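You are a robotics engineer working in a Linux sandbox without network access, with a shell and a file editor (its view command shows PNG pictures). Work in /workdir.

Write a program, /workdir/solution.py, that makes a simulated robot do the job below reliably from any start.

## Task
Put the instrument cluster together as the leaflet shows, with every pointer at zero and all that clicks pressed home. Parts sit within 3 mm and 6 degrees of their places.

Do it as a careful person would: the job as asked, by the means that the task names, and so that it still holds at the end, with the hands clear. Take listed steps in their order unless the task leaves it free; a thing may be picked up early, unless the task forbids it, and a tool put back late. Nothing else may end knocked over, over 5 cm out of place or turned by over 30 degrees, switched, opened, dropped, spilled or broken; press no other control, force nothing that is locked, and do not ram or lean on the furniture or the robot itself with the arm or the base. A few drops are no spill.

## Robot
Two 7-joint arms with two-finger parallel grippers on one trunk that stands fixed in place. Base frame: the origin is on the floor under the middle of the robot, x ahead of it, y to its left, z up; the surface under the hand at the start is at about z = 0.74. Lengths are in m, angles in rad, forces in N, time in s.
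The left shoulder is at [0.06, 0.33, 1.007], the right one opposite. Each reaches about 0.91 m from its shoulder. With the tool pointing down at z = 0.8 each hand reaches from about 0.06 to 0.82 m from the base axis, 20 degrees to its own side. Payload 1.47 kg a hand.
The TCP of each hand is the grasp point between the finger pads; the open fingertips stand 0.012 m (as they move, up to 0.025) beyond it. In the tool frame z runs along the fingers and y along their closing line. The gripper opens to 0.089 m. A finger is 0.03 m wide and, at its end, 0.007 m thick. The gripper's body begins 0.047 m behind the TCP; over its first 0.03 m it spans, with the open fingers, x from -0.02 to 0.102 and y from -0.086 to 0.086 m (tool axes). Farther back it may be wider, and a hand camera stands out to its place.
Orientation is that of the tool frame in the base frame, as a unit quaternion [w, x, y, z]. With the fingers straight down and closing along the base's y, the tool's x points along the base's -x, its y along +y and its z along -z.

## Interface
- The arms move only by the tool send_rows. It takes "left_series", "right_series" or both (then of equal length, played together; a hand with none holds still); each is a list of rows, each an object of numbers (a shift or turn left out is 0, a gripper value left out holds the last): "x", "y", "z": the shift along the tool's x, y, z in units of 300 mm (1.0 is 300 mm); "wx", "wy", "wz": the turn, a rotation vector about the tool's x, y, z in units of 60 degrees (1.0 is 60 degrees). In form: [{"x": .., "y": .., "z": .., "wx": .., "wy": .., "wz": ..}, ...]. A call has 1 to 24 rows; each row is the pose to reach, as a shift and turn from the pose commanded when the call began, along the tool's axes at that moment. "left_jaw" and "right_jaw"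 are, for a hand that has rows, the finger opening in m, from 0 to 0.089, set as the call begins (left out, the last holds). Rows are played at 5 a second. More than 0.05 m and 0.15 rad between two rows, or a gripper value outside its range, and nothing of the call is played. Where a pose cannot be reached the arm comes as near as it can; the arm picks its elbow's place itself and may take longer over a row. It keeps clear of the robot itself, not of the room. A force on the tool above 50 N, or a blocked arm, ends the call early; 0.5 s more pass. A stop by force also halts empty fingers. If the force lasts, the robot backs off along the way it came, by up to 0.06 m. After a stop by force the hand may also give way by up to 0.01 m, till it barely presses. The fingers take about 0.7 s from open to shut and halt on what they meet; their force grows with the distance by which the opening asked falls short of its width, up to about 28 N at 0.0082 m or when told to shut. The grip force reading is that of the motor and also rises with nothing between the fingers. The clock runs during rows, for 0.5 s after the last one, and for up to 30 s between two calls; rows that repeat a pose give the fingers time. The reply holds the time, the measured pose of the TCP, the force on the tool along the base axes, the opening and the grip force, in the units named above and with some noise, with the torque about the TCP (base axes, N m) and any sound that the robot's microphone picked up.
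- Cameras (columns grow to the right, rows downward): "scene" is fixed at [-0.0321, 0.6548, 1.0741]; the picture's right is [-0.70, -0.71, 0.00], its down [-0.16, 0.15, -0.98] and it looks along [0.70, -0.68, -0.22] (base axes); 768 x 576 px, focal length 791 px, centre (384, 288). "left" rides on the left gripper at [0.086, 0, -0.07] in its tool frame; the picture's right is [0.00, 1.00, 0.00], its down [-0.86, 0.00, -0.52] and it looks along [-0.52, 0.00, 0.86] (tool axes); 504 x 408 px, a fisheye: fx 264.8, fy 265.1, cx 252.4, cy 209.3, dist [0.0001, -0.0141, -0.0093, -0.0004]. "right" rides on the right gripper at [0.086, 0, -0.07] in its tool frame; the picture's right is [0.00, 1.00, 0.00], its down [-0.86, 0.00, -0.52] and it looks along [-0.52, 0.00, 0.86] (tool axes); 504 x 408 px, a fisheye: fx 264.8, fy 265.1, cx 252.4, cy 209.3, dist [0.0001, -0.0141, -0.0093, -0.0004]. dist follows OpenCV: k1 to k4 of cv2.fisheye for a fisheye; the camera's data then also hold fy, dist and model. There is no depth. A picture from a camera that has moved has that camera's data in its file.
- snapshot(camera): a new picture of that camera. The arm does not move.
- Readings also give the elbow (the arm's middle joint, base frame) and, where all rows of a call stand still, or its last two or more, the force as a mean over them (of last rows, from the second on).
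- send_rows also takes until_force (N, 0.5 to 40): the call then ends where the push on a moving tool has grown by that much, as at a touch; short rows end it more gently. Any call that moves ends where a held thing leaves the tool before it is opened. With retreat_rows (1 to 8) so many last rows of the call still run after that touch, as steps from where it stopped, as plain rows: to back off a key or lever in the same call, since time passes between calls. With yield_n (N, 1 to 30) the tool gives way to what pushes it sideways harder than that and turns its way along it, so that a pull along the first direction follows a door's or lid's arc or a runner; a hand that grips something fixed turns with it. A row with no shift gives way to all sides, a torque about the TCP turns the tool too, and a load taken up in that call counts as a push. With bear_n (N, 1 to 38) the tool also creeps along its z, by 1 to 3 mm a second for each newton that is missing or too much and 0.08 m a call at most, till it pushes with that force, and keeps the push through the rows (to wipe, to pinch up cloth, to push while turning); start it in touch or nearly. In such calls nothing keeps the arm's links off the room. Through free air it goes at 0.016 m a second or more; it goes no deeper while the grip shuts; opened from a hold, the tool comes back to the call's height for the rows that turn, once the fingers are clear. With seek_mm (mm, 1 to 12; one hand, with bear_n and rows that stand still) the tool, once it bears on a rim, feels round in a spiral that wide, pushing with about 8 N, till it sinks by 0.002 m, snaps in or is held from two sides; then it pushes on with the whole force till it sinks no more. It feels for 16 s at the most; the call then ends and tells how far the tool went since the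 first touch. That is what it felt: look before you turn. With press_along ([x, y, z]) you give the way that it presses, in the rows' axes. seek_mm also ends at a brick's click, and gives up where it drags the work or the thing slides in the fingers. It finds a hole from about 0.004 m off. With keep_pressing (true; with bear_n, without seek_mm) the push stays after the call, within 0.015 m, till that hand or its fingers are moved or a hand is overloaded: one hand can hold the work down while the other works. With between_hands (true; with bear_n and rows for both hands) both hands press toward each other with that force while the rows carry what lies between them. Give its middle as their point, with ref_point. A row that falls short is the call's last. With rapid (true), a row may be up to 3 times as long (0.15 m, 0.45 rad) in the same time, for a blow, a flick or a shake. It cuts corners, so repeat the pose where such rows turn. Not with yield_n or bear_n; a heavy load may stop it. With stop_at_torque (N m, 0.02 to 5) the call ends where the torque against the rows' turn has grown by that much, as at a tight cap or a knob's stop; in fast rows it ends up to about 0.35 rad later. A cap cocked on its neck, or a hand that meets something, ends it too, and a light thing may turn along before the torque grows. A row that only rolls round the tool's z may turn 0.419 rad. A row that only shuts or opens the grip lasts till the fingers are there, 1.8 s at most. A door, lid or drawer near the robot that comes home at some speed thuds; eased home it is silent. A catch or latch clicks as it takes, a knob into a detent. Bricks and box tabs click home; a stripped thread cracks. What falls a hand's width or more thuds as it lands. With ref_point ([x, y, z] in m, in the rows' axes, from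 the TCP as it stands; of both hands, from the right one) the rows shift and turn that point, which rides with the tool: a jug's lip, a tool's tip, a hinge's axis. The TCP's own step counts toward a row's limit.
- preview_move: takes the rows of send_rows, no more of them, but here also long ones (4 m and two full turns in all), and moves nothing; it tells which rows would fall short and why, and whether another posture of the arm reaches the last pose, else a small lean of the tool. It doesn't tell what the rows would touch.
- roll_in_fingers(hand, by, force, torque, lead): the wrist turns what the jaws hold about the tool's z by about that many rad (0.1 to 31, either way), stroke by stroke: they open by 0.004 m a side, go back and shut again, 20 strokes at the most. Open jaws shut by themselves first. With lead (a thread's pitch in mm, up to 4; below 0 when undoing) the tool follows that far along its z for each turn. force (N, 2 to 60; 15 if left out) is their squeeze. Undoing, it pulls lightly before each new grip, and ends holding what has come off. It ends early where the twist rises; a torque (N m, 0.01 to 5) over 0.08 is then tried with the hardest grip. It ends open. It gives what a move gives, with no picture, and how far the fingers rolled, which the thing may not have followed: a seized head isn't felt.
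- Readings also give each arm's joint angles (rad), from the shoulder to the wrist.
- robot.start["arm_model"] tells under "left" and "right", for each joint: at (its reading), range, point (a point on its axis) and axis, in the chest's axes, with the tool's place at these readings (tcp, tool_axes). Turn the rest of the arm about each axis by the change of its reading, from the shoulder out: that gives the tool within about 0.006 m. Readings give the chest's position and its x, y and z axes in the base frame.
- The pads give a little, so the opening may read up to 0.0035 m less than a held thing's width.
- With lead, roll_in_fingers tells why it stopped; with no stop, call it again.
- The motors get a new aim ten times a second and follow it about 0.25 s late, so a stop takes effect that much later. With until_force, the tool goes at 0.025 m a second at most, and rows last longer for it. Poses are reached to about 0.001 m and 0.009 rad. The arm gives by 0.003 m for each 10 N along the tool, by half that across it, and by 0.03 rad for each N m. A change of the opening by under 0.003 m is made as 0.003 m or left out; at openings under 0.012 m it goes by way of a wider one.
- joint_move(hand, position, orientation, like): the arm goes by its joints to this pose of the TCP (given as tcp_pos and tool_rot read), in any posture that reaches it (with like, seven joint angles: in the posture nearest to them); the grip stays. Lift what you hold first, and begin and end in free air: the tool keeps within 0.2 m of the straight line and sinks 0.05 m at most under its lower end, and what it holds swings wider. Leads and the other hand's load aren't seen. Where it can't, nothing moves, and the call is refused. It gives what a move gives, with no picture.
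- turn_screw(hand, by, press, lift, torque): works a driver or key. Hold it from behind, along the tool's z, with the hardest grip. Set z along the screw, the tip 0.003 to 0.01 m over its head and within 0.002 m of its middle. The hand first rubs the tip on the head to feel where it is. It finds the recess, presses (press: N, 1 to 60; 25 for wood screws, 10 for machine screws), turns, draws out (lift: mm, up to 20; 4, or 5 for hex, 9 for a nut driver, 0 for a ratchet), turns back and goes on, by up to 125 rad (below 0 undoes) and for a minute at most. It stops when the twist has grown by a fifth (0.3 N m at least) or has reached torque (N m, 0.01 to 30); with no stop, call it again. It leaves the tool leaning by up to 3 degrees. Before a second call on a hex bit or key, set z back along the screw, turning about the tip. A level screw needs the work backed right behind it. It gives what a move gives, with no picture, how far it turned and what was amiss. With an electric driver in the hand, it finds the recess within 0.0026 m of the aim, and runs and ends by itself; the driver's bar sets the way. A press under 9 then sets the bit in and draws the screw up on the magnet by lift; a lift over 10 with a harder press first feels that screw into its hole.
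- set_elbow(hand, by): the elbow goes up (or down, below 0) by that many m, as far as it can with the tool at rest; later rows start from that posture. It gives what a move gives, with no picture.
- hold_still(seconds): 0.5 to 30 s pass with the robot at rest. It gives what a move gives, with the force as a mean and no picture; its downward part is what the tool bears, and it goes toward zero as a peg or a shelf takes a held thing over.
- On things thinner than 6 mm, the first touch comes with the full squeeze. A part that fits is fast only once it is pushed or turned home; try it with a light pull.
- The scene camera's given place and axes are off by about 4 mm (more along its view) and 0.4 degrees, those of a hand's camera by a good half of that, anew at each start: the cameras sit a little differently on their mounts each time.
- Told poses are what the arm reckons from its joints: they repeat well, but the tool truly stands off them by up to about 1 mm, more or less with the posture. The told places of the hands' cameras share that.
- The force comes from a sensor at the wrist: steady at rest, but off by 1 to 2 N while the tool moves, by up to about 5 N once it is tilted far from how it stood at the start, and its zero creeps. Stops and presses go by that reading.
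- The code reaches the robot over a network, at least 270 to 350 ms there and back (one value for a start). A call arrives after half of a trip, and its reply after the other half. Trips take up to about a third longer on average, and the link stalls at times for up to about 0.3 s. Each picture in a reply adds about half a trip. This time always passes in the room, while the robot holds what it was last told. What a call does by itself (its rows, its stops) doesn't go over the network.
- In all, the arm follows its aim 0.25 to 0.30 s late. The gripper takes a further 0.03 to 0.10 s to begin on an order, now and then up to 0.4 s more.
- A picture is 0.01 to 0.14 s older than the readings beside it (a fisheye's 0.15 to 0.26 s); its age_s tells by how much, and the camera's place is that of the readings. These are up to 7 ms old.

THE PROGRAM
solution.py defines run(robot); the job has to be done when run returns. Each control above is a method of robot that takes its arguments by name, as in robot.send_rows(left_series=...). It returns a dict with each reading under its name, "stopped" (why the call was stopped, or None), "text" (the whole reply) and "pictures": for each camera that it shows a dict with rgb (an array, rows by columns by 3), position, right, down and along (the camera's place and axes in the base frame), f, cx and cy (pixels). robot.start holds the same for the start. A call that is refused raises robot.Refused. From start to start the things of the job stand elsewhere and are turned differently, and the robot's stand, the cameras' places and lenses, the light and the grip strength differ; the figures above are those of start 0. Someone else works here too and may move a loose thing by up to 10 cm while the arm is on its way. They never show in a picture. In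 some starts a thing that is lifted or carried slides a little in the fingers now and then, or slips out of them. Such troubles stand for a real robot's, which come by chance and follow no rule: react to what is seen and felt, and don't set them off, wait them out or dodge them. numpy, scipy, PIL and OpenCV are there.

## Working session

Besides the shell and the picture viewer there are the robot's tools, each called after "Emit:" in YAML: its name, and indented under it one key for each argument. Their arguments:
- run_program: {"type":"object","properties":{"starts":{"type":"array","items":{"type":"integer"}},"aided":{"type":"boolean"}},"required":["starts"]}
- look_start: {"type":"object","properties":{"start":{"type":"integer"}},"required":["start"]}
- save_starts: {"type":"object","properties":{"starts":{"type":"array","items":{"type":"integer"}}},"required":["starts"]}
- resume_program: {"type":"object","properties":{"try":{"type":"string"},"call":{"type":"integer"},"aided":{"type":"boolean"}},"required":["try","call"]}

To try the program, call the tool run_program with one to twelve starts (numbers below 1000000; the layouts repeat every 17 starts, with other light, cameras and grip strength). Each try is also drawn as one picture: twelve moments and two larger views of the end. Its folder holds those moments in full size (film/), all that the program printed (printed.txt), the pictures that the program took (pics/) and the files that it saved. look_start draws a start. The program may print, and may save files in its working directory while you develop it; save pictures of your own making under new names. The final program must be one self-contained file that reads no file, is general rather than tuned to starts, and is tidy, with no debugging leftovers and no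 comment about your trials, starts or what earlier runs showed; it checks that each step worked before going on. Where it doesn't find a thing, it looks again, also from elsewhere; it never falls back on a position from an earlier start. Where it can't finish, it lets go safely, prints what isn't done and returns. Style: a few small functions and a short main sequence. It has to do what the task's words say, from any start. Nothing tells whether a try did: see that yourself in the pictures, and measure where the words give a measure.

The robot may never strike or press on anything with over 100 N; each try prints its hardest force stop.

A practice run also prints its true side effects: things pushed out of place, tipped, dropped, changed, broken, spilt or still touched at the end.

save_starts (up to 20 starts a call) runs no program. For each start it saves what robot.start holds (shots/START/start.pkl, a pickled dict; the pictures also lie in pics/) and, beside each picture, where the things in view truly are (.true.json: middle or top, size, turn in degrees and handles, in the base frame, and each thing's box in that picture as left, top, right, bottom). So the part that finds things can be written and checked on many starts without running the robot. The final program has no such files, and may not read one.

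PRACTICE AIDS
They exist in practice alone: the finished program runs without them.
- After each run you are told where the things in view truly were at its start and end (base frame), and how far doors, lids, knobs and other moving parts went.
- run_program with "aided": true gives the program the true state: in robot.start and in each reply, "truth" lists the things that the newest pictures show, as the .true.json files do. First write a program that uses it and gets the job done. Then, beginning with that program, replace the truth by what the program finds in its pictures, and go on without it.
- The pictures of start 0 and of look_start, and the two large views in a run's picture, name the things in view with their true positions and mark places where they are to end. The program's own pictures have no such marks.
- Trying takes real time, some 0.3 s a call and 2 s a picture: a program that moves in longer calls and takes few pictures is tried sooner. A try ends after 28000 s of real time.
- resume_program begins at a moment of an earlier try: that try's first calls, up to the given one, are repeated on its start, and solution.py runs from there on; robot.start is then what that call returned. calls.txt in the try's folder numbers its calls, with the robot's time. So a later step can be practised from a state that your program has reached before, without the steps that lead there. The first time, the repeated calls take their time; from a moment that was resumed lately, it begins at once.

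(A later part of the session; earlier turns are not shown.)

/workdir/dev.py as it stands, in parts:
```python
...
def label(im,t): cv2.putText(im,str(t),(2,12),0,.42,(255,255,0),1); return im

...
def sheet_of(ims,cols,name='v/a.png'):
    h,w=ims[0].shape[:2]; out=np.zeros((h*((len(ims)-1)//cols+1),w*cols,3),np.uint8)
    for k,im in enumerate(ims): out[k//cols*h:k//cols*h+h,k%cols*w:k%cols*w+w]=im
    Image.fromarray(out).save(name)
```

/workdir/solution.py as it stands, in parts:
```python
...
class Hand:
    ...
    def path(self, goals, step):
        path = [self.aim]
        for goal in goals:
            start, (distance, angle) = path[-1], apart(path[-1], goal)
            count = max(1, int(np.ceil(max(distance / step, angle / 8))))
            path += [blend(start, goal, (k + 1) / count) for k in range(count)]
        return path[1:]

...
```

Emit:
run_program:
  starts: [120,122,123,124,125,126,161,128,129,130,131,132]

```text
start 120: the program ran to its end; ended at 1368 s after 756 calls; force stops 0; side effects: none; picture: runs/043_start120/film.png
truly, at the start (base frame, m): cluster circuit board middle [0.653, 0.02, 0.786], turned -90.0 degrees; dial plate middle [0.727, 0.319, 0.759], turned 1.0 degrees; blue dial lamp middle [0.553, 0.2, 0.754], turned 11.0 degrees; blue dial lamp middle [0.528, 0.296, 0.754], turned -91.0 degrees; blue dial lamp middle [0.446, 0.245, 0.754], turned -42.0 degrees; blue dial lamp middle [0.413, 0.266, 0.754], turned -146.0 degrees; mileage display middle [0.601, 0.409, 0.756], turned -105.0 degrees; long orange pointer middle [0.494, 0.229, 0.759], turned -90.0 degrees; long orange pointer middle [0.494, 0.337, 0.759], turned -90.0 degrees; short orange pointer middle [0.5, 0.277, 0.759], turned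 -90.0 degrees; short orange pointer middle [0.5, 0.385, 0.759], turned -90.0 degrees; black cluster hood middle [0.504, -0.302, 0.759], turned -97.0 degrees; clear cluster lens middle [0.651, -0.32, 0.763], turned -97.0 degrees; red trip button middle [0.404, 0.079, 0.746], turned 120.0 degrees; cluster housing middle [0.503, 0.02, 0.763], turned -90.0 degrees; wide blue kit board middle [0.565, 0.158, 0.75], turned -90.0 degrees
truly, at the end (base frame, m): cluster circuit board middle [0.503, 0.02, 0.782], turned -90.0 degrees; dial plate middle [0.503, 0.02, 0.773], turned -90.0 degrees; mileage display middle [0.47, 0.02, 0.763], turned -90.0 degrees; long orange pointer middle [0.501, -0.02, 0.783], turned -90.0 degrees; long orange pointer middle [0.501, 0.076, 0.783], turned -90.0 degrees; short orange pointer middle [0.498, 0.127, 0.783], turned -87.0 degrees; short orange pointer middle [0.499, -0.083, 0.783], turned -89.0 degrees; black cluster hood middle [0.503, 0.02, 0.784], turned -90.0 degrees; clear cluster lens middle [0.503, 0.02, 0.792], turned -90.0 degrees; red trip button middle [0.468, -0.088, 0.807], turned 50.0 degrees; cluster housing middle [0.503, 0.02, 0.763], turned -90.0 degrees; wide blue kit board middle [0.565, 0.158, 0.75], turned -90.0 degrees; small blue kit board middle [0.572, -0.311, 0.753], turned -97.0 degrees
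All parts are fitted.

start 122: the program ran to its end; ended at 1378 s after 747 calls; force stops 0; side effects: none; picture: runs/043_start122/film.png
truly, at the start (base frame, m): cluster circuit board middle [0.603, 0.02, 0.786], turned -90.0 degrees; dial plate middle [0.603, 0.305, 0.763], turned -90.0 degrees; blue dial lamp middle [0.486, 0.197, 0.754], turned -3.0 degrees; blue dial lamp middle [0.706, 0.236, 0.746], turned -56.0 degrees; blue dial lamp middle [0.534, 0.293, 0.754], turned -40.0 degrees; blue dial lamp middle [0.53, 0.054, 0.754], turned 32.0 degrees; mileage display middle [0.416, 0.402, 0.756], turned -61.0 degrees; long orange pointer middle [0.444, 0.229, 0.759], turned -90.0 degrees; long orange pointer middle [0.444, 0.337, 0.759], turned -90.0 degrees; short orange pointer middle [0.45, 0.277, 0.759], turned -90.0 degrees; short orange pointer middle [0.45, 0.385, 0.759], turned -90.0 degrees; black cluster hood middle [0.447, -0.323, 0.759], turned -86.0 degrees; clear cluster lens middle [0.594, -0.313, 0.763], turned -86.0 degrees; red trip button middle [0.68, 0.147, 0.746], turned -93.0 degrees; wide blue kit board middle [0.515, 0.158, 0.75], turned -90.0 degrees; cluster housing middle [0.453, 0.02, 0.763], turned -90.0 degrees
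truly, at the end (base frame, m): cluster circuit board middle [0.453, 0.02, 0.782], turned -90.0 degrees; dial plate middle [0.453, 0.02, 0.773], turned -90.0 degrees; mileage display middle [0.42, 0.02, 0.763], turned -90.0 degrees; long orange pointer middle [0.451, -0.019, 0.783], turned -90.0 degrees; long orange pointer middle [0.45, 0.077, 0.783], turned -90.0 degrees; short orange pointer middle [0.448, 0.128, 0.783], turned -91.0 degrees; short orange pointer middle [0.449, -0.082, 0.783], turned -91.0 degrees; black cluster hood middle [0.453, 0.02, 0.784], turned -90.0 degrees; clear cluster lens middle [0.453, 0.02, 0.792], turned -90.0 degrees; red trip button middle [0.418, -0.088, 0.807], turned 176.0 degrees; wide blue kit board middle [0.515, 0.158, 0.75], turned -90.0 degrees; cluster housing middle [0.453, 0.02, 0.763], turned -90.0 degrees; small blue kit board middle [0.514, -0.319, 0.753], turned -86.0 degrees; cluster leaflet middle [0.83, -0.093, 0.873], turned -91.0 degrees
All parts are fitted.

start 123: the program ran to its end; ended at 1263 s after 727 calls; force stops 0; side effects: none; picture: runs/043_start123/film.png
truly, at the start (base frame, m): cluster circuit board middle [0.703, 0.02, 0.786], turned -90.0 degrees; dial plate middle [0.703, 0.305, 0.763], turned -90.0 degrees; blue dial lamp middle [0.476, 0.053, 0.754], turned -39.0 degrees; blue dial lamp middle [0.478, 0.093, 0.754], turned -58.0 degrees; blue dial lamp middle [0.485, 0.311, 0.754], turned -98.0 degrees; blue dial lamp middle [0.798, 0.331, 0.746], turned -56.0 degrees; mileage display middle [0.474, 0.391, 0.756], turned 120.0 degrees; long orange pointer middle [0.544, 0.229, 0.759], turned -90.0 degrees; long orange pointer middle [0.544, 0.337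, 0.759], turned -90.0 degrees; short orange pointer middle [0.55, 0.277, 0.759], turned -90.0 degrees; short orange pointer middle [0.55, 0.385, 0.759], turned -90.0 degrees; black cluster hood middle [0.543, -0.327, 0.759], turned -81.0 degrees; clear cluster lens middle [0.69, -0.305, 0.763], turned -81.0 degrees; red trip button middle [0.619, 0.177, 0.754], turned 83.0 degrees; cluster housing middle [0.553, 0.02, 0.763], turned -90.0 degrees; small blue kit board middle [0.611, -0.317, 0.753], turned -81.0 degrees
truly, at the end (base frame, m): cluster circuit board middle [0.553, 0.02, 0.782], turned -90.0 degrees; dial plate middle [0.553, 0.02, 0.773], turned -90.0 degrees; mileage display middle [0.52, 0.02, 0.763], turned -90.0 degrees; long orange pointer middle [0.551, -0.02, 0.783], turned -90.0 degrees; long orange pointer middle [0.55, 0.076, 0.783], turned -89.0 degrees; short orange pointer middle [0.549, -0.083, 0.783], turned -90.0 degrees; short orange pointer middle [0.548, 0.127, 0.783], turned -89.0 degrees; black cluster hood middle [0.553, 0.02, 0.784], turned -90.0 degrees; clear cluster lens middle [0.553, 0.02, 0.792], turned -90.0 degrees; red trip button middle [0.518, -0.088, 0.807], turned 33.0 degrees; cluster housing middle [0.553, 0.02, 0.763], turned -90.0 degrees; small blue kit board middle [0.611, -0.317, 0.753], turned -81.0 degrees; wide blue kit board middle [0.615, 0.158, 0.75], turned -90.0 degrees
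All parts are fitted.

start 124: the program ran to its end; ended at 1314 s after 743 calls; force stops 0; side effects: none; picture: runs/043_start124/film.png
truly, at the start (base frame, m): cluster circuit board middle [0.603, 0.02, 0.786], turned -90.0 degrees; dial plate middle [0.603, 0.305, 0.763], turned -90.0 degrees; blue dial lamp middle [0.73, 0.283, 0.746], turned 30.0 degrees; blue dial lamp middle [0.474, 0.171, 0.754], turned -160.0 degrees; blue dial lamp middle [0.698, 0.108, 0.746], turned -13.0 degrees; blue dial lamp middle [0.682, 0.237, 0.746], turned 9.0 degrees; mileage display middle [0.424, 0.42, 0.756], turned -160.0 degrees; long orange pointer middle [0.444, 0.229, 0.759], turned -90.0 degrees; long orange pointer middle [0.444, 0.337, 0.759], turned -90.0 degrees; short orange pointer middle [0.45, 0.277, 0.759], turned -90.0 degrees; short orange pointer middle [0.45, 0.385, 0.759], turned -90.0 degrees; black cluster hood middle [0.416, -0.316, 0.759], turned -87.0 degrees; clear cluster lens middle [0.618, -0.308, 0.763], turned -89.0 degrees; red trip button middle [0.385, 0.286, 0.754], turned 159.0 degrees; wide blue kit board middle [0.515, 0.158, 0.75], turned -90.0 degrees; cluster housing middle [0.453, 0.02, 0.763], turned -90.0 degrees
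truly, at the end (base frame, m): cluster circuit board middle [0.454, 0.019, 0.782], turned -90.0 degrees; dial plate middle [0.454, 0.02, 0.773], turned -90.0 degrees; mileage display middle [0.421, 0.02, 0.763], turned -90.0 degrees; long orange pointer middle [0.451, -0.02, 0.783], turned -90.0 degrees; long orange pointer middle [0.451, 0.076, 0.783], turned -89.0 degrees; short orange pointer middle [0.449, -0.083, 0.783], turned -91.0 degrees; short orange pointer middle [0.449, 0.127, 0.783], turned -89.0 degrees; black cluster hood middle [0.453, 0.02, 0.784], turned -90.0 degrees; clear cluster lens middle [0.453, 0.02, 0.792], turned -90.0 degrees; red trip button middle [0.417, -0.088, 0.807], turned 88.0 degrees; wide blue kit board middle [0.515, 0.158, 0.75], turned -90.0 degrees; cluster housing middle [0.453, 0.02, 0.763], turned -90.0 degrees; small blue kit board middle [0.538, -0.309, 0.753], turned -89.0 degrees; cluster leaflet middle [0.827, -0.081, 0.873], turned -92.0 degrees
All parts are fitted.

start 125: the program ran to its end; ended at 1256 s after 714 calls; force stops 0; side effects: none; picture: runs/043_start125/film.png
truly, at the start (base frame, m): cluster circuit board middle [0.553, -0.08, 0.786], turned -90.0 degrees; dial plate middle [0.606, 0.267, 0.759], turned 42.0 degrees; blue dial lamp middle [0.648, -0.036, 0.746], turned 150.0 degrees; blue dial lamp middle [0.351, 0.262, 0.754], turned 19.0 degrees; blue dial lamp middle [0.315, 0.168, 0.754], turned -71.0 degrees; blue dial lamp middle [0.633, 0.082, 0.746], turned 62.0 degrees; mileage display middle [0.397, 0.317, 0.756], turned -164.0 degrees; long orange pointer middle [0.394, 0.129, 0.759], turned -90.0 degrees; long orange pointer middle [0.394, 0.237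, 0.759], turned -90.0 degrees; short orange pointer middle [0.4, 0.177, 0.759], turned -90.0 degrees; short orange pointer middle [0.4, 0.285, 0.759], turned -90.0 degrees; black cluster hood middle [0.334, -0.46, 0.758], turned 87.0 degrees; clear cluster lens middle [0.545, -0.385, 0.763], turned -90.0 degrees; red trip button middle [0.34, 0.083, 0.754], turned 104.0 degrees; cluster housing middle [0.403, -0.08, 0.763], turned -90.0 degrees; wide blue kit board middle [0.465, 0.058, 0.75], turned -90.0 degrees
truly, at the end (base frame, m): cluster circuit board middle [0.403, -0.081, 0.782], turned -90.0 degrees; dial plate middle [0.403, -0.081, 0.773], turned -90.0 degrees; mileage display middle [0.37, -0.081, 0.763], turned -90.0 degrees; long orange pointer middle [0.401, -0.12, 0.783], turned -90.0 degrees; long orange pointer middle [0.4, -0.024, 0.783], turned -89.0 degrees; short orange pointer middle [0.399, -0.183, 0.783], turned -90.0 degrees; short orange pointer middle [0.398, 0.027, 0.783], turned -88.0 degrees; black cluster hood middle [0.403, -0.08, 0.784], turned 90.0 degrees; clear cluster lens middle [0.403, -0.08, 0.792], turned -90.0 degrees; red trip button middle [0.368, -0.189, 0.807], turned 20.0 degrees; cluster housing middle [0.403, -0.08, 0.763], turned -90.0 degrees; wide blue kit board middle [0.465, 0.058, 0.75], turned -90.0 degrees; small blue kit board middle [0.465, -0.385, 0.753], turned -90.0 degrees; cluster leaflet middle [0.77, -0.089, 0.873], turned -91.0 degrees; return label middle [0.65, 0.66, 0.815], turned -90.0 degrees
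All parts are fitted.

start 126: the program ran to its end; ended at 1261 s after 703 calls; force stops 0; side effects: none; picture: runs/043_start126/film.png
truly, at the start (base frame, m): cluster circuit board middle [0.603, -0.08, 0.786], turned -90.0 degrees; dial plate middle [0.684, 0.259, 0.759], turned 20.0 degrees; blue dial lamp middle [0.372, 0.037, 0.754], turned -124.0 degrees; blue dial lamp middle [0.648, 0.112, 0.754], turned -91.0 degrees; blue dial lamp middle [0.37, 0.085, 0.754], turned -8.0 degrees; blue dial lamp middle [0.413, 0.289, 0.754], turned 3.0 degrees; mileage display middle [0.465, 0.349, 0.754], turned -112.0 degrees; long orange pointer middle [0.444, 0.129, 0.759], turned -90.0 degrees; long orange pointer middle [0.444, 0.237, 0.759], turned -90.0 degrees; short orange pointer middle [0.45, 0.177, 0.759], turned -90.0 degrees; short orange pointer middle [0.45, 0.285, 0.759], turned -90.0 degrees; black cluster hood middle [0.424, -0.519, 0.759], turned 88.0 degrees; clear cluster lens middle [0.593, -0.403, 0.763], turned -81.0 degrees; red trip button middle [0.494, 0.102, 0.754], turned 171.0 degrees; wide blue kit board middle [0.515, 0.058, 0.75], turned -90.0 degrees; cluster housing middle [0.453, -0.08, 0.763], turned -90.0 degrees
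truly, at the end (base frame, m): cluster circuit board middle [0.452, -0.08, 0.782], turned -90.0 degrees; dial plate middle [0.452, -0.08, 0.773], turned -90.0 degrees; mileage display middle [0.419, -0.08, 0.763], turned -91.0 degrees; long orange pointer middle [0.45, -0.119, 0.783], turned -90.0 degrees; long orange pointer middle [0.45, -0.023, 0.783], turned -90.0 degrees; short orange pointer middle [0.448, 0.028, 0.783], turned -90.0 degrees; short orange pointer middle [0.448, -0.182, 0.783], turned -90.0 degrees; black cluster hood middle [0.453, -0.08, 0.784], turned 90.0 degrees; clear cluster lens middle [0.453, -0.08, 0.792], turned -90.0 degrees; red trip button middle [0.416, -0.188, 0.807], turned 52.0 degrees; wide blue kit board middle [0.515, 0.058, 0.75], turned -90.0 degrees; cluster housing middle [0.453, -0.08, 0.763], turned -90.0 degrees; small blue kit board middle [0.514, -0.416, 0.753], turned -81.0 degrees
All parts are fitted.

start 161: the program ran to its end; ended at 1388 s after 757 calls; force stops 0; side effects: none; picture: runs/043_start161/film.png
truly, at the start (base frame, m): cluster circuit board middle [0.603, -0.03, 0.786], turned -90.0 degrees; dial plate middle [0.626, 0.279, 0.759], turned 77.0 degrees; blue dial lamp middle [0.391, 0.218, 0.754], turned 70.0 degrees; blue dial lamp middle [0.378, 0.084, 0.754], turned 21.0 degrees; blue dial lamp middle [0.566, 0.116, 0.754], turned -78.0 degrees; blue dial lamp middle [0.481, 0.293, 0.755], turned 151.0 degrees; mileage display middle [0.37, 0.354, 0.756], turned 145.0 degrees; long orange pointer middle [0.444, 0.179, 0.759], turned -90.0 degrees; long orange pointer middle [0.444, 0.287, 0.759], turned -90.0 degrees; short orange pointer middle [0.45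, 0.227, 0.759], turned -90.0 degrees; short orange pointer middle [0.45, 0.335, 0.759], turned -90.0 degrees; black cluster hood middle [0.385, -0.37, 0.759], turned 85.0 degrees; clear cluster lens middle [0.607, -0.379, 0.763], turned -95.0 degrees; red trip button middle [0.364, 0.265, 0.754], turned -31.0 degrees; cluster housing middle [0.453, -0.03, 0.763], turned -90.0 degrees; wide blue kit board middle [0.515, 0.108, 0.75], turned -90.0 degrees
truly, at the end (base frame, m): cluster circuit board middle [0.454, -0.031, 0.782], turned -90.0 degrees; dial plate middle [0.454, -0.031, 0.773], turned -90.0 degrees; mileage display middle [0.421, -0.031, 0.763], turned -90.0 degrees; long orange pointer middle [0.451, -0.07, 0.783], turned -90.0 degrees; long orange pointer middle [0.451, 0.026, 0.783], turned -89.0 degrees; short orange pointer middle [0.45, -0.133, 0.783], turned -88.0 degrees; short orange pointer middle [0.449, 0.077, 0.783], turned -91.0 degrees; black cluster hood middle [0.454, -0.03, 0.784], turned 90.0 degrees; clear cluster lens middle [0.454, -0.03, 0.792], turned -90.0 degrees; red trip button middle [0.418, -0.139, 0.807], turned -141.0 degrees; cluster housing middle [0.454, -0.03, 0.763], turned -90.0 degrees; wide blue kit board middle [0.515, 0.108, 0.75], turned -90.0 degrees; small blue kit board middle [0.527, -0.372, 0.753], turned -95.0 degrees
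All parts are fitted.

start 128: the program ran to its end; ended at 1373 s after 786 calls; force stops 0; side effects: none; picture: runs/043_start128/film.png
truly, at the start (base frame, m): cluster circuit board middle [0.653, -0.08, 0.786], turned -90.0 degrees; dial plate middle [0.653, 0.205, 0.763], turned -90.0 degrees; blue dial lamp middle [0.734, 0.101, 0.746], turned -128.0 degrees; blue dial lamp middle [0.43, 0.086, 0.754], turned -29.0 degrees; blue dial lamp middle [0.747, 0.042, 0.746], turned -18.0 degrees; blue dial lamp middle [0.734, 0.131, 0.746], turned -4.0 degrees; mileage display middle [0.448, 0.354, 0.748], turned 173.0 degrees; long orange pointer middle [0.494, 0.129, 0.759], turned -90.0 degrees; long orange pointer middle [0.494, 0.237, 0.759], turned -90.0 degrees; short orange pointer middle [0.5, 0.177, 0.759], turned -90.0 degrees; short orange pointer middle [0.5, 0.285, 0.759], turned -90.0 degrees; black cluster hood middle [0.479, -0.436, 0.759], turned 99.0 degrees; clear cluster lens middle [0.655, -0.405, 0.763], turned -94.0 degrees; red trip button middle [0.427, -0.004, 0.754], turned -1.0 degrees; cluster housing middle [0.503, -0.08, 0.763], turned -90.0 degrees; small blue kit board middle [0.575, -0.4, 0.753], turned -94.0 degrees
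truly, at the end (base frame, m): cluster circuit board middle [0.502, -0.08, 0.782], turned -90.0 degrees; dial plate middle [0.502, -0.08, 0.773], turned -90.0 degrees; mileage display middle [0.469, -0.08, 0.763], turned -89.0 degrees; long orange pointer middle [0.499, -0.12, 0.783], turned -90.0 degrees; long orange pointer middle [0.499, -0.024, 0.783], turned -90.0 degrees; short orange pointer middle [0.497, 0.027, 0.783], turned -90.0 degrees; short orange pointer middle [0.497, -0.183, 0.783], turned -92.0 degrees; black cluster hood middle [0.503, -0.08, 0.784], turned 90.0 degrees; clear cluster lens middle [0.503, -0.08, 0.792], turned -90.0 degrees; red trip button middle [0.466, -0.188, 0.807], turned -92.0 degrees; cluster housing middle [0.503, -0.08, 0.763], turned -90.0 degrees; small blue kit board middle [0.575, -0.4, 0.753], turned -94.0 degrees; wide blue kit board middle [0.565, 0.058, 0.75], turned -90.0 degrees
All parts are fitted.

start 129: the program ran to its end; ended at 1371 s after 742 calls; force stops 0; side effects: none; picture: runs/043_start129/film.png
truly, at the start (base frame, m): cluster circuit board middle [0.703, 0.07, 0.786], turned -90.0 degrees; dial plate middle [0.764, 0.42, 0.759], turned -173.0 degrees; blue dial lamp middle [0.795, 0.326, 0.746], turned 28.0 degrees; blue dial lamp middle [0.792, 0.243, 0.746], turned -12.0 degrees; blue dial lamp middle [0.794, 0.187, 0.746], turned 93.0 degrees; blue dial lamp middle [0.634, 0.28, 0.754], turned -75.0 degrees; mileage display middle [0.605, 0.45, 0.76], turned -90.0 degrees; long orange pointer middle [0.544, 0.279, 0.759], turned -90.0 degrees; long orange pointer middle [0.544, 0.387, 0.759], turned -90.0 degrees; short orange pointer middle [0.55,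 0.327, 0.759], turned -90.0 degrees; short orange pointer middle [0.55, 0.435, 0.759], turned -90.0 degrees; black cluster hood middle [0.528, -0.28, 0.759], turned 107.0 degrees; clear cluster lens middle [0.71, -0.246, 0.763], turned -86.0 degrees; red trip button middle [0.451, 0.365, 0.746], turned 125.0 degrees; wide blue kit board middle [0.615, 0.208, 0.75], turned -90.0 degrees; cluster housing middle [0.553, 0.07, 0.763], turned -90.0 degrees
truly, at the end (base frame, m): cluster circuit board middle [0.553, 0.07, 0.782], turned -90.0 degrees; dial plate middle [0.553, 0.07, 0.773], turned -90.0 degrees; mileage display middle [0.52, 0.07, 0.763], turned -89.0 degrees; long orange pointer middle [0.55, 0.031, 0.783], turned -90.0 degrees; long orange pointer middle [0.55, 0.127, 0.783], turned -90.0 degrees; short orange pointer middle [0.549, -0.032, 0.783], turned -92.0 degrees; short orange pointer middle [0.548, 0.178, 0.783], turned -89.0 degrees; black cluster hood middle [0.553, 0.07, 0.784], turned 90.0 degrees; clear cluster lens middle [0.553, 0.07, 0.792], turned -90.0 degrees; red trip button middle [0.517, -0.038, 0.807], turned 35.0 degrees; wide blue kit board middle [0.615, 0.208, 0.75], turned -90.0 degrees; cluster housing middle [0.553, 0.07, 0.763], turned -90.0 degrees; small blue kit board middle [0.63, -0.251, 0.753], turned -86.0 degrees
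All parts are fitted.

start 130: the program ran to its end; ended at 1233 s after 695 calls; force stops 0; side effects: none; picture: runs/043_start130/film.png
truly, at the start (base frame, m): cluster circuit board middle [0.653, 0.02, 0.786], turned -90.0 degrees; dial plate middle [0.657, 0.387, 0.759], turned 105.0 degrees; blue dial lamp middle [0.515, 0.169, 0.754], turned -94.0 degrees; blue dial lamp middle [0.424, 0.325, 0.754], turned 1.0 degrees; blue dial lamp middle [0.748, 0.131, 0.746], turned 62.0 degrees; blue dial lamp middle [0.439, 0.371, 0.754], turned 40.0 degrees; mileage display middle [0.411, 0.424, 0.756], turned 141.0 degrees; long orange pointer middle [0.494, 0.229, 0.759], turned -90.0 degrees; long orange pointer middle [0.494, 0.337, 0.759], turned -90.0 degrees; short orange pointer middle [0.5, 0.277, 0.759], turned -90.0 degrees; short orange pointer middle [0.5, 0.385, 0.759], turned -90.0 degrees; black cluster hood middle [0.516, -0.286, 0.759], turned -90.0 degrees; clear cluster lens middle [0.664, -0.286, 0.763], turned -90.0 degrees; red trip button middle [0.734, 0.226, 0.746], turned 169.0 degrees; cluster housing middle [0.503, 0.02, 0.763], turned -90.0 degrees; wide blue kit board middle [0.565, 0.158, 0.75], turned -90.0 degrees
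truly, at the end (base frame, m): cluster circuit board middle [0.504, 0.019, 0.782], turned -90.0 degrees; dial plate middle [0.503, 0.019, 0.773], turned -90.0 degrees; mileage display middle [0.471, 0.019, 0.763], turned -89.0 degrees; long orange pointer middle [0.501, -0.02, 0.783], turned -90.0 degrees; long orange pointer middle [0.501, 0.076, 0.783], turned -90.0 degrees; short orange pointer middle [0.499, 0.127, 0.783], turned -91.0 degrees; short orange pointer middle [0.499, -0.083, 0.783], turned -92.0 degrees; black cluster hood middle [0.503, 0.02, 0.784], turned -90.0 degrees; clear cluster lens middle [0.503, 0.02, 0.792], turned -90.0 degrees; red trip button middle [0.468, -0.089, 0.807], turned 79.0 degrees; cluster housing middle [0.503, 0.02, 0.763], turned -90.0 degrees; wide blue kit board middle [0.565, 0.158, 0.75], turned -90.0 degrees; small blue kit board middle [0.584, -0.286, 0.753], turned -90.0 degrees
All parts are fitted.

start 131: the program ran to its end; ended at 1338 s after 731 calls; force stops 0; side effects: none; picture: runs/043_start131/film.png
truly, at the start (base frame, m): cluster circuit board middle [0.603, 0.02, 0.786], turned -90.0 degrees; dial plate middle [0.603, 0.305, 0.763], turned -90.0 degrees; blue dial lamp middle [0.399, 0.229, 0.754], turned 170.0 degrees; blue dial lamp middle [0.493, 0.178, 0.754], turned 36.0 degrees; blue dial lamp middle [0.362, 0.182, 0.754], turned -9.0 degrees; blue dial lamp middle [0.365, 0.309, 0.754], turned -60.0 degrees; mileage display middle [0.586, 0.451, 0.749], turned 179.0 degrees; long orange pointer middle [0.444, 0.229, 0.759], turned -90.0 degrees; long orange pointer middle [0.444, 0.337, 0.759], turned -90.0 degrees; short orange pointer middle [0.45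, 0.277, 0.759], turned -90.0 degrees; short orange pointer middle [0.45, 0.385, 0.759], turned -90.0 degrees; black cluster hood middle [0.403, -0.36, 0.759], turned -80.0 degrees; clear cluster lens middle [0.597, -0.296, 0.763], turned -92.0 degrees; red trip button middle [0.683, 0.354, 0.746], turned 142.0 degrees; cluster housing middle [0.453, 0.02, 0.763], turned -90.0 degrees; wide blue kit board middle [0.515, 0.158, 0.75], turned -90.0 degrees
truly, at the end (base frame, m): cluster circuit board middle [0.453, 0.019, 0.782], turned -90.0 degrees; dial plate middle [0.453, 0.019, 0.773], turned -90.0 degrees; mileage display middle [0.42, 0.019, 0.763], turned -91.0 degrees; long orange pointer middle [0.451, -0.02, 0.783], turned -90.0 degrees; long orange pointer middle [0.451, 0.076, 0.783], turned -92.0 degrees; short orange pointer middle [0.449, -0.083, 0.783], turned -90.0 degrees; short orange pointer middle [0.448, 0.127, 0.783], turned -90.0 degrees; black cluster hood middle [0.453, 0.02, 0.784], turned -90.0 degrees; clear cluster lens middle [0.453, 0.02, 0.792], turned -90.0 degrees; red trip button middle [0.418, -0.089, 0.807], turned 52.0 degrees; cluster housing middle [0.453, 0.02, 0.763], turned -90.0 degrees; wide blue kit board middle [0.515, 0.158, 0.75], turned -90.0 degrees; small blue kit board middle [0.517, -0.293, 0.753], turned -92.0 degrees; cluster leaflet middle [0.831, -0.104, 0.873], turned -86.0 degrees
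All parts are fitted.

start 132: the program ran to its end; ended at 1318 s after 713 calls; force stops 0; side effects: none; picture: runs/043_start132/film.png
truly, at the start (base frame, m): cluster circuit board middle [0.653, -0.03, 0.786], turned -90.0 degrees; dial plate middle [0.72, 0.316, 0.759], turned 43.0 degrees; blue dial lamp middle [0.742, 0.026, 0.746], turned -3.0 degrees; blue dial lamp middle [0.432, 0.255, 0.754], turned 32.0 degrees; blue dial lamp middle [0.412, 0.134, 0.754], turned -73.0 degrees; blue dial lamp middle [0.472, 0.332, 0.754], turned 17.0 degrees; mileage display middle [0.421, 0.39, 0.756], turned -92.0 degrees; long orange pointer middle [0.494, 0.179, 0.759], turned -90.0 degrees; long orange pointer middle [0.494, 0.287, 0.759], turned -90.0 degrees; short orange pointer middle [0.5, 0.227, 0.759], turned -90.0 degrees; short orange pointer middle [0.5, 0.335, 0.759], turned -90.0 degrees; black cluster hood middle [0.489, -0.449, 0.759], turned 78.0 degrees; clear cluster lens middle [0.648, -0.358, 0.763], turned -93.0 degrees; red trip button middle [0.444, 0.124, 0.754], turned -170.0 degrees; cluster housing middle [0.503, -0.03, 0.763], turned -90.0 degrees; small blue kit board middle [0.569, -0.354, 0.753], turned -93.0 degrees
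truly, at the end (base frame, m): cluster circuit board middle [0.503, -0.03, 0.782], turned -90.0 degrees; dial plate middle [0.503, -0.03, 0.773], turned -90.0 degrees; mileage display middle [0.47, -0.03, 0.763], turned -90.0 degrees; long orange pointer middle [0.501, -0.069, 0.783], turned -91.0 degrees; long orange pointer middle [0.501, 0.027, 0.783], turned -90.0 degrees; short orange pointer middle [0.499, -0.132, 0.783], turned -90.0 degrees; short orange pointer middle [0.499, 0.078, 0.783], turned -89.0 degrees; black cluster hood middle [0.503, -0.03, 0.784], turned 90.0 degrees; clear cluster lens middle [0.503, -0.03, 0.792], turned -90.0 degrees; red trip button middle [0.468, -0.138, 0.807], turned 100.0 degrees; cluster housing middle [0.503, -0.03, 0.763], turned -90.0 degrees; small blue kit board middle [0.569, -0.354, 0.753], turned -93.0 degrees; wide blue kit board middle [0.565, 0.108, 0.75], turned -90.0 degrees
All parts are fitted.
```

```bash
cd /workdir && cp solution.py old/solution_043.py && rm -rf old/src_043 && cp -r src old/src_043; cat t116.py raw.py; OMP_NUM_THREADS=1 python3 t116.py 43; ls runs/043_start120; cat runs/043_start*/printed.txt | sort | uniq -c
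```

```text
"for each raw run: the last picture that shows the bare circuit board in the housing"
from raw import *
ims=[]
for d in sorted(glob.glob('runs/%03d_*'%int(sys.argv[1]))):
    F=sorted((f for f in glob.glob(d+'/pics/*.png') if 'scene' not in f),key=lambda f:int(os.path.basename(f).split('_')[0])); good=[]
    for f in F:
        a=np.array(Image.open(f).convert('RGB')).astype(float)[::2,::2]+3
        g=((a[...,1]>1.35*a[...,0])&(a[...,1]>1.2*a[...,2])).mean()
        if g>.055: good.append((f,g))
    f=good[-1][0]
    ims.append(label(np.ascontiguousarray(np.array(Image.open(f).convert('RGB'))[::-1,::-1][120:]),d[9:]+' '+os.path.basename(f)))
sheet_of(ims,4)
"views from the pictures of a run without a log"
from dev import *
import json,os
def rawview(path,hand,width=88.9):
    p=geo.loadpic(path); C=pose(p['position'],Rotation.from_matrix(np.array([p['right'],p['down'],p['along']]).T).as_matrix())
    hand.pose=C@inv(CAMERA); hand.width=width; v=View(p,hand); v.file=path; return v
def bench0(): return Bench(types.SimpleNamespace(start=pickle.load(open('shots/0/start.pkl','rb'))))
class Raw:
    "pictures of a raw run by number, with the hands calibrated as in get_ready"
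    def __init__(s,run,H):
        s.d=rundir(run); s.hands={c:FakeHand(c) for c in('left','right')}; s.B=bench0()
        s.files={int(os.path.basename(f).split('_')[0]):f for f in glob.glob(s.d+'/pics/*.png') if 'scene' not in f}
        N=sorted(n for n in s.files if n)
        for c,h in s.hands.items():
            own=[n for n in N if c in s.files[n]]; k=next(i for i,n in enumerate(own) if abs(s.view(n).tool[2,2]+1)<.01)
            W=[s.view(n) for n in own[k-1:k+1]]; h.white=W[0].white(); calibrate(h,W[:1],[])
            P=[Part(HOUSING,H),Part(CIRCUIT,H@shift(0,150,-16.4))]; h.share=calibrate(h,W,P); h.housing=P[0].pose; h.level=P[0].pose[2,3]-.03
    def view(s,n,width=88.9):
        f=s.files[n]; return rawview(f,s.hands['left' if 'left' in f else 'right'],width)
calls.txt
film
film.png
pics
printed.txt
solution.py
     12 All parts are fitted.
```

View /workdir/v/a.png

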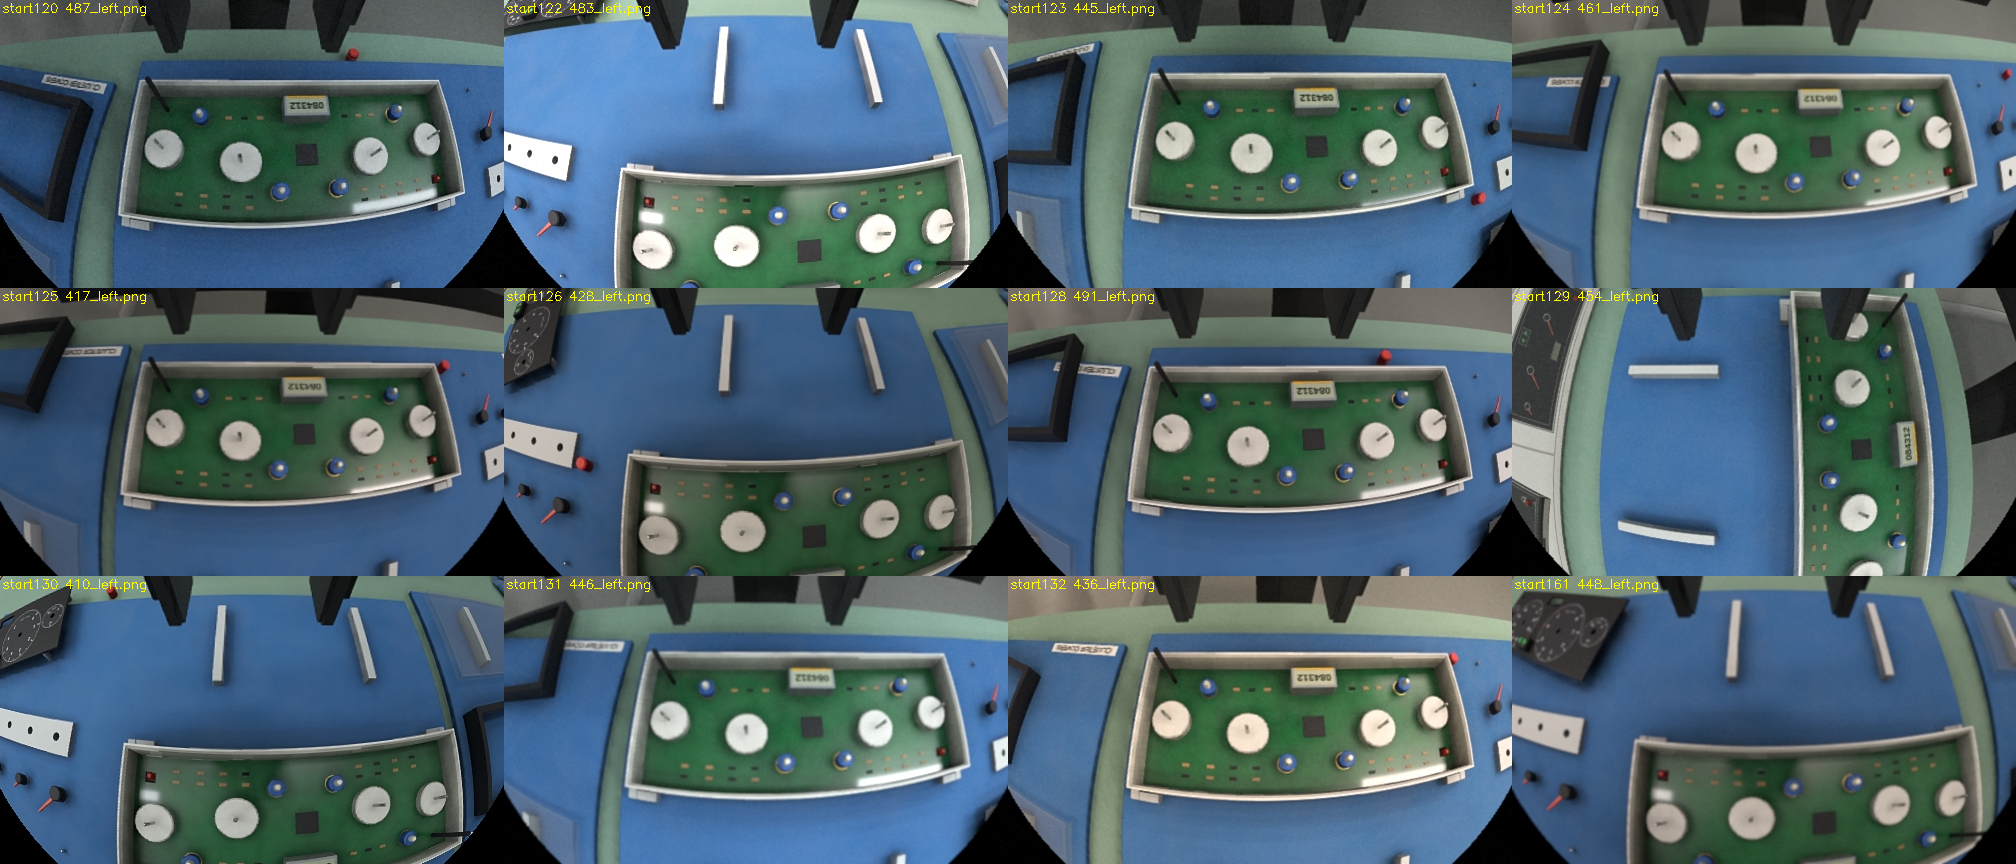

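View /workdir/runs/043_start161/film.png

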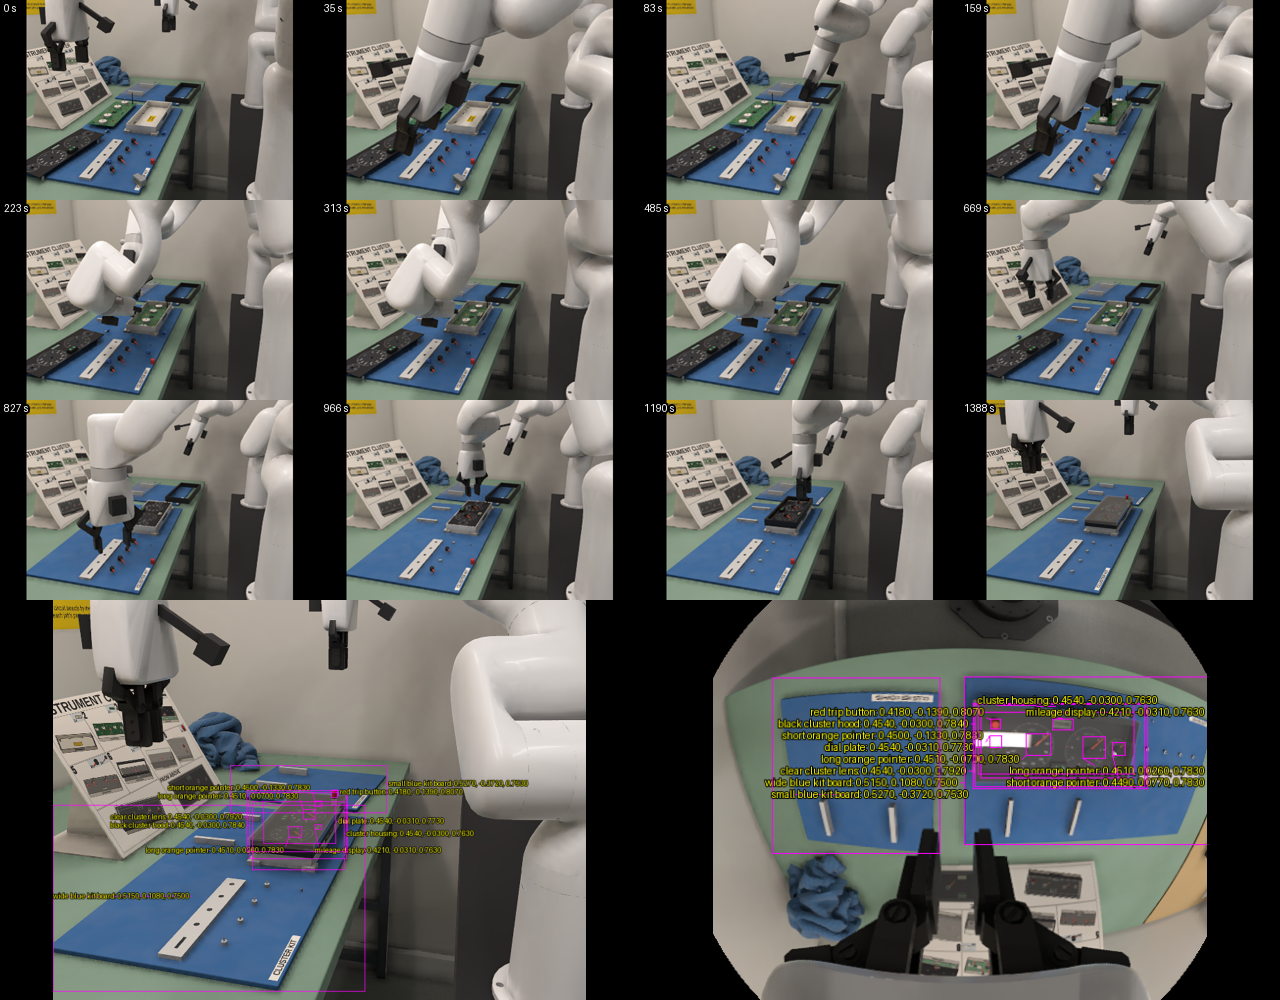

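```bash
cd /workdir && cat > t123.py <<'E'
from raw import *
ims=[]
for s,n in ((122,483),(126,428),(130,410),(161,448)):
    F=sorted((f for f in glob.glob('runs/043_start%d/pics/*.png'%s) if 'scene' not in f),key=lambda f:int(os.path.basename(f).split('_')[0]))
    k=[i for i,f in enumerate(F) if os.path.basename(f).startswith('%d_'%n)][0]
    for f in F[k-2:k]:
        ims.append(label(np.ascontiguousarray(np.array(Image.open(f).convert('RGB'))[::-1,::-1]),'%d '%s+os.path.basename(f)))
sheet_of(ims,4)
E
OMP_NUM_THREADS=1 python3 t123.py; cmp solution.py runs/043_start120/solution.py && echo same
```

```text
same
```

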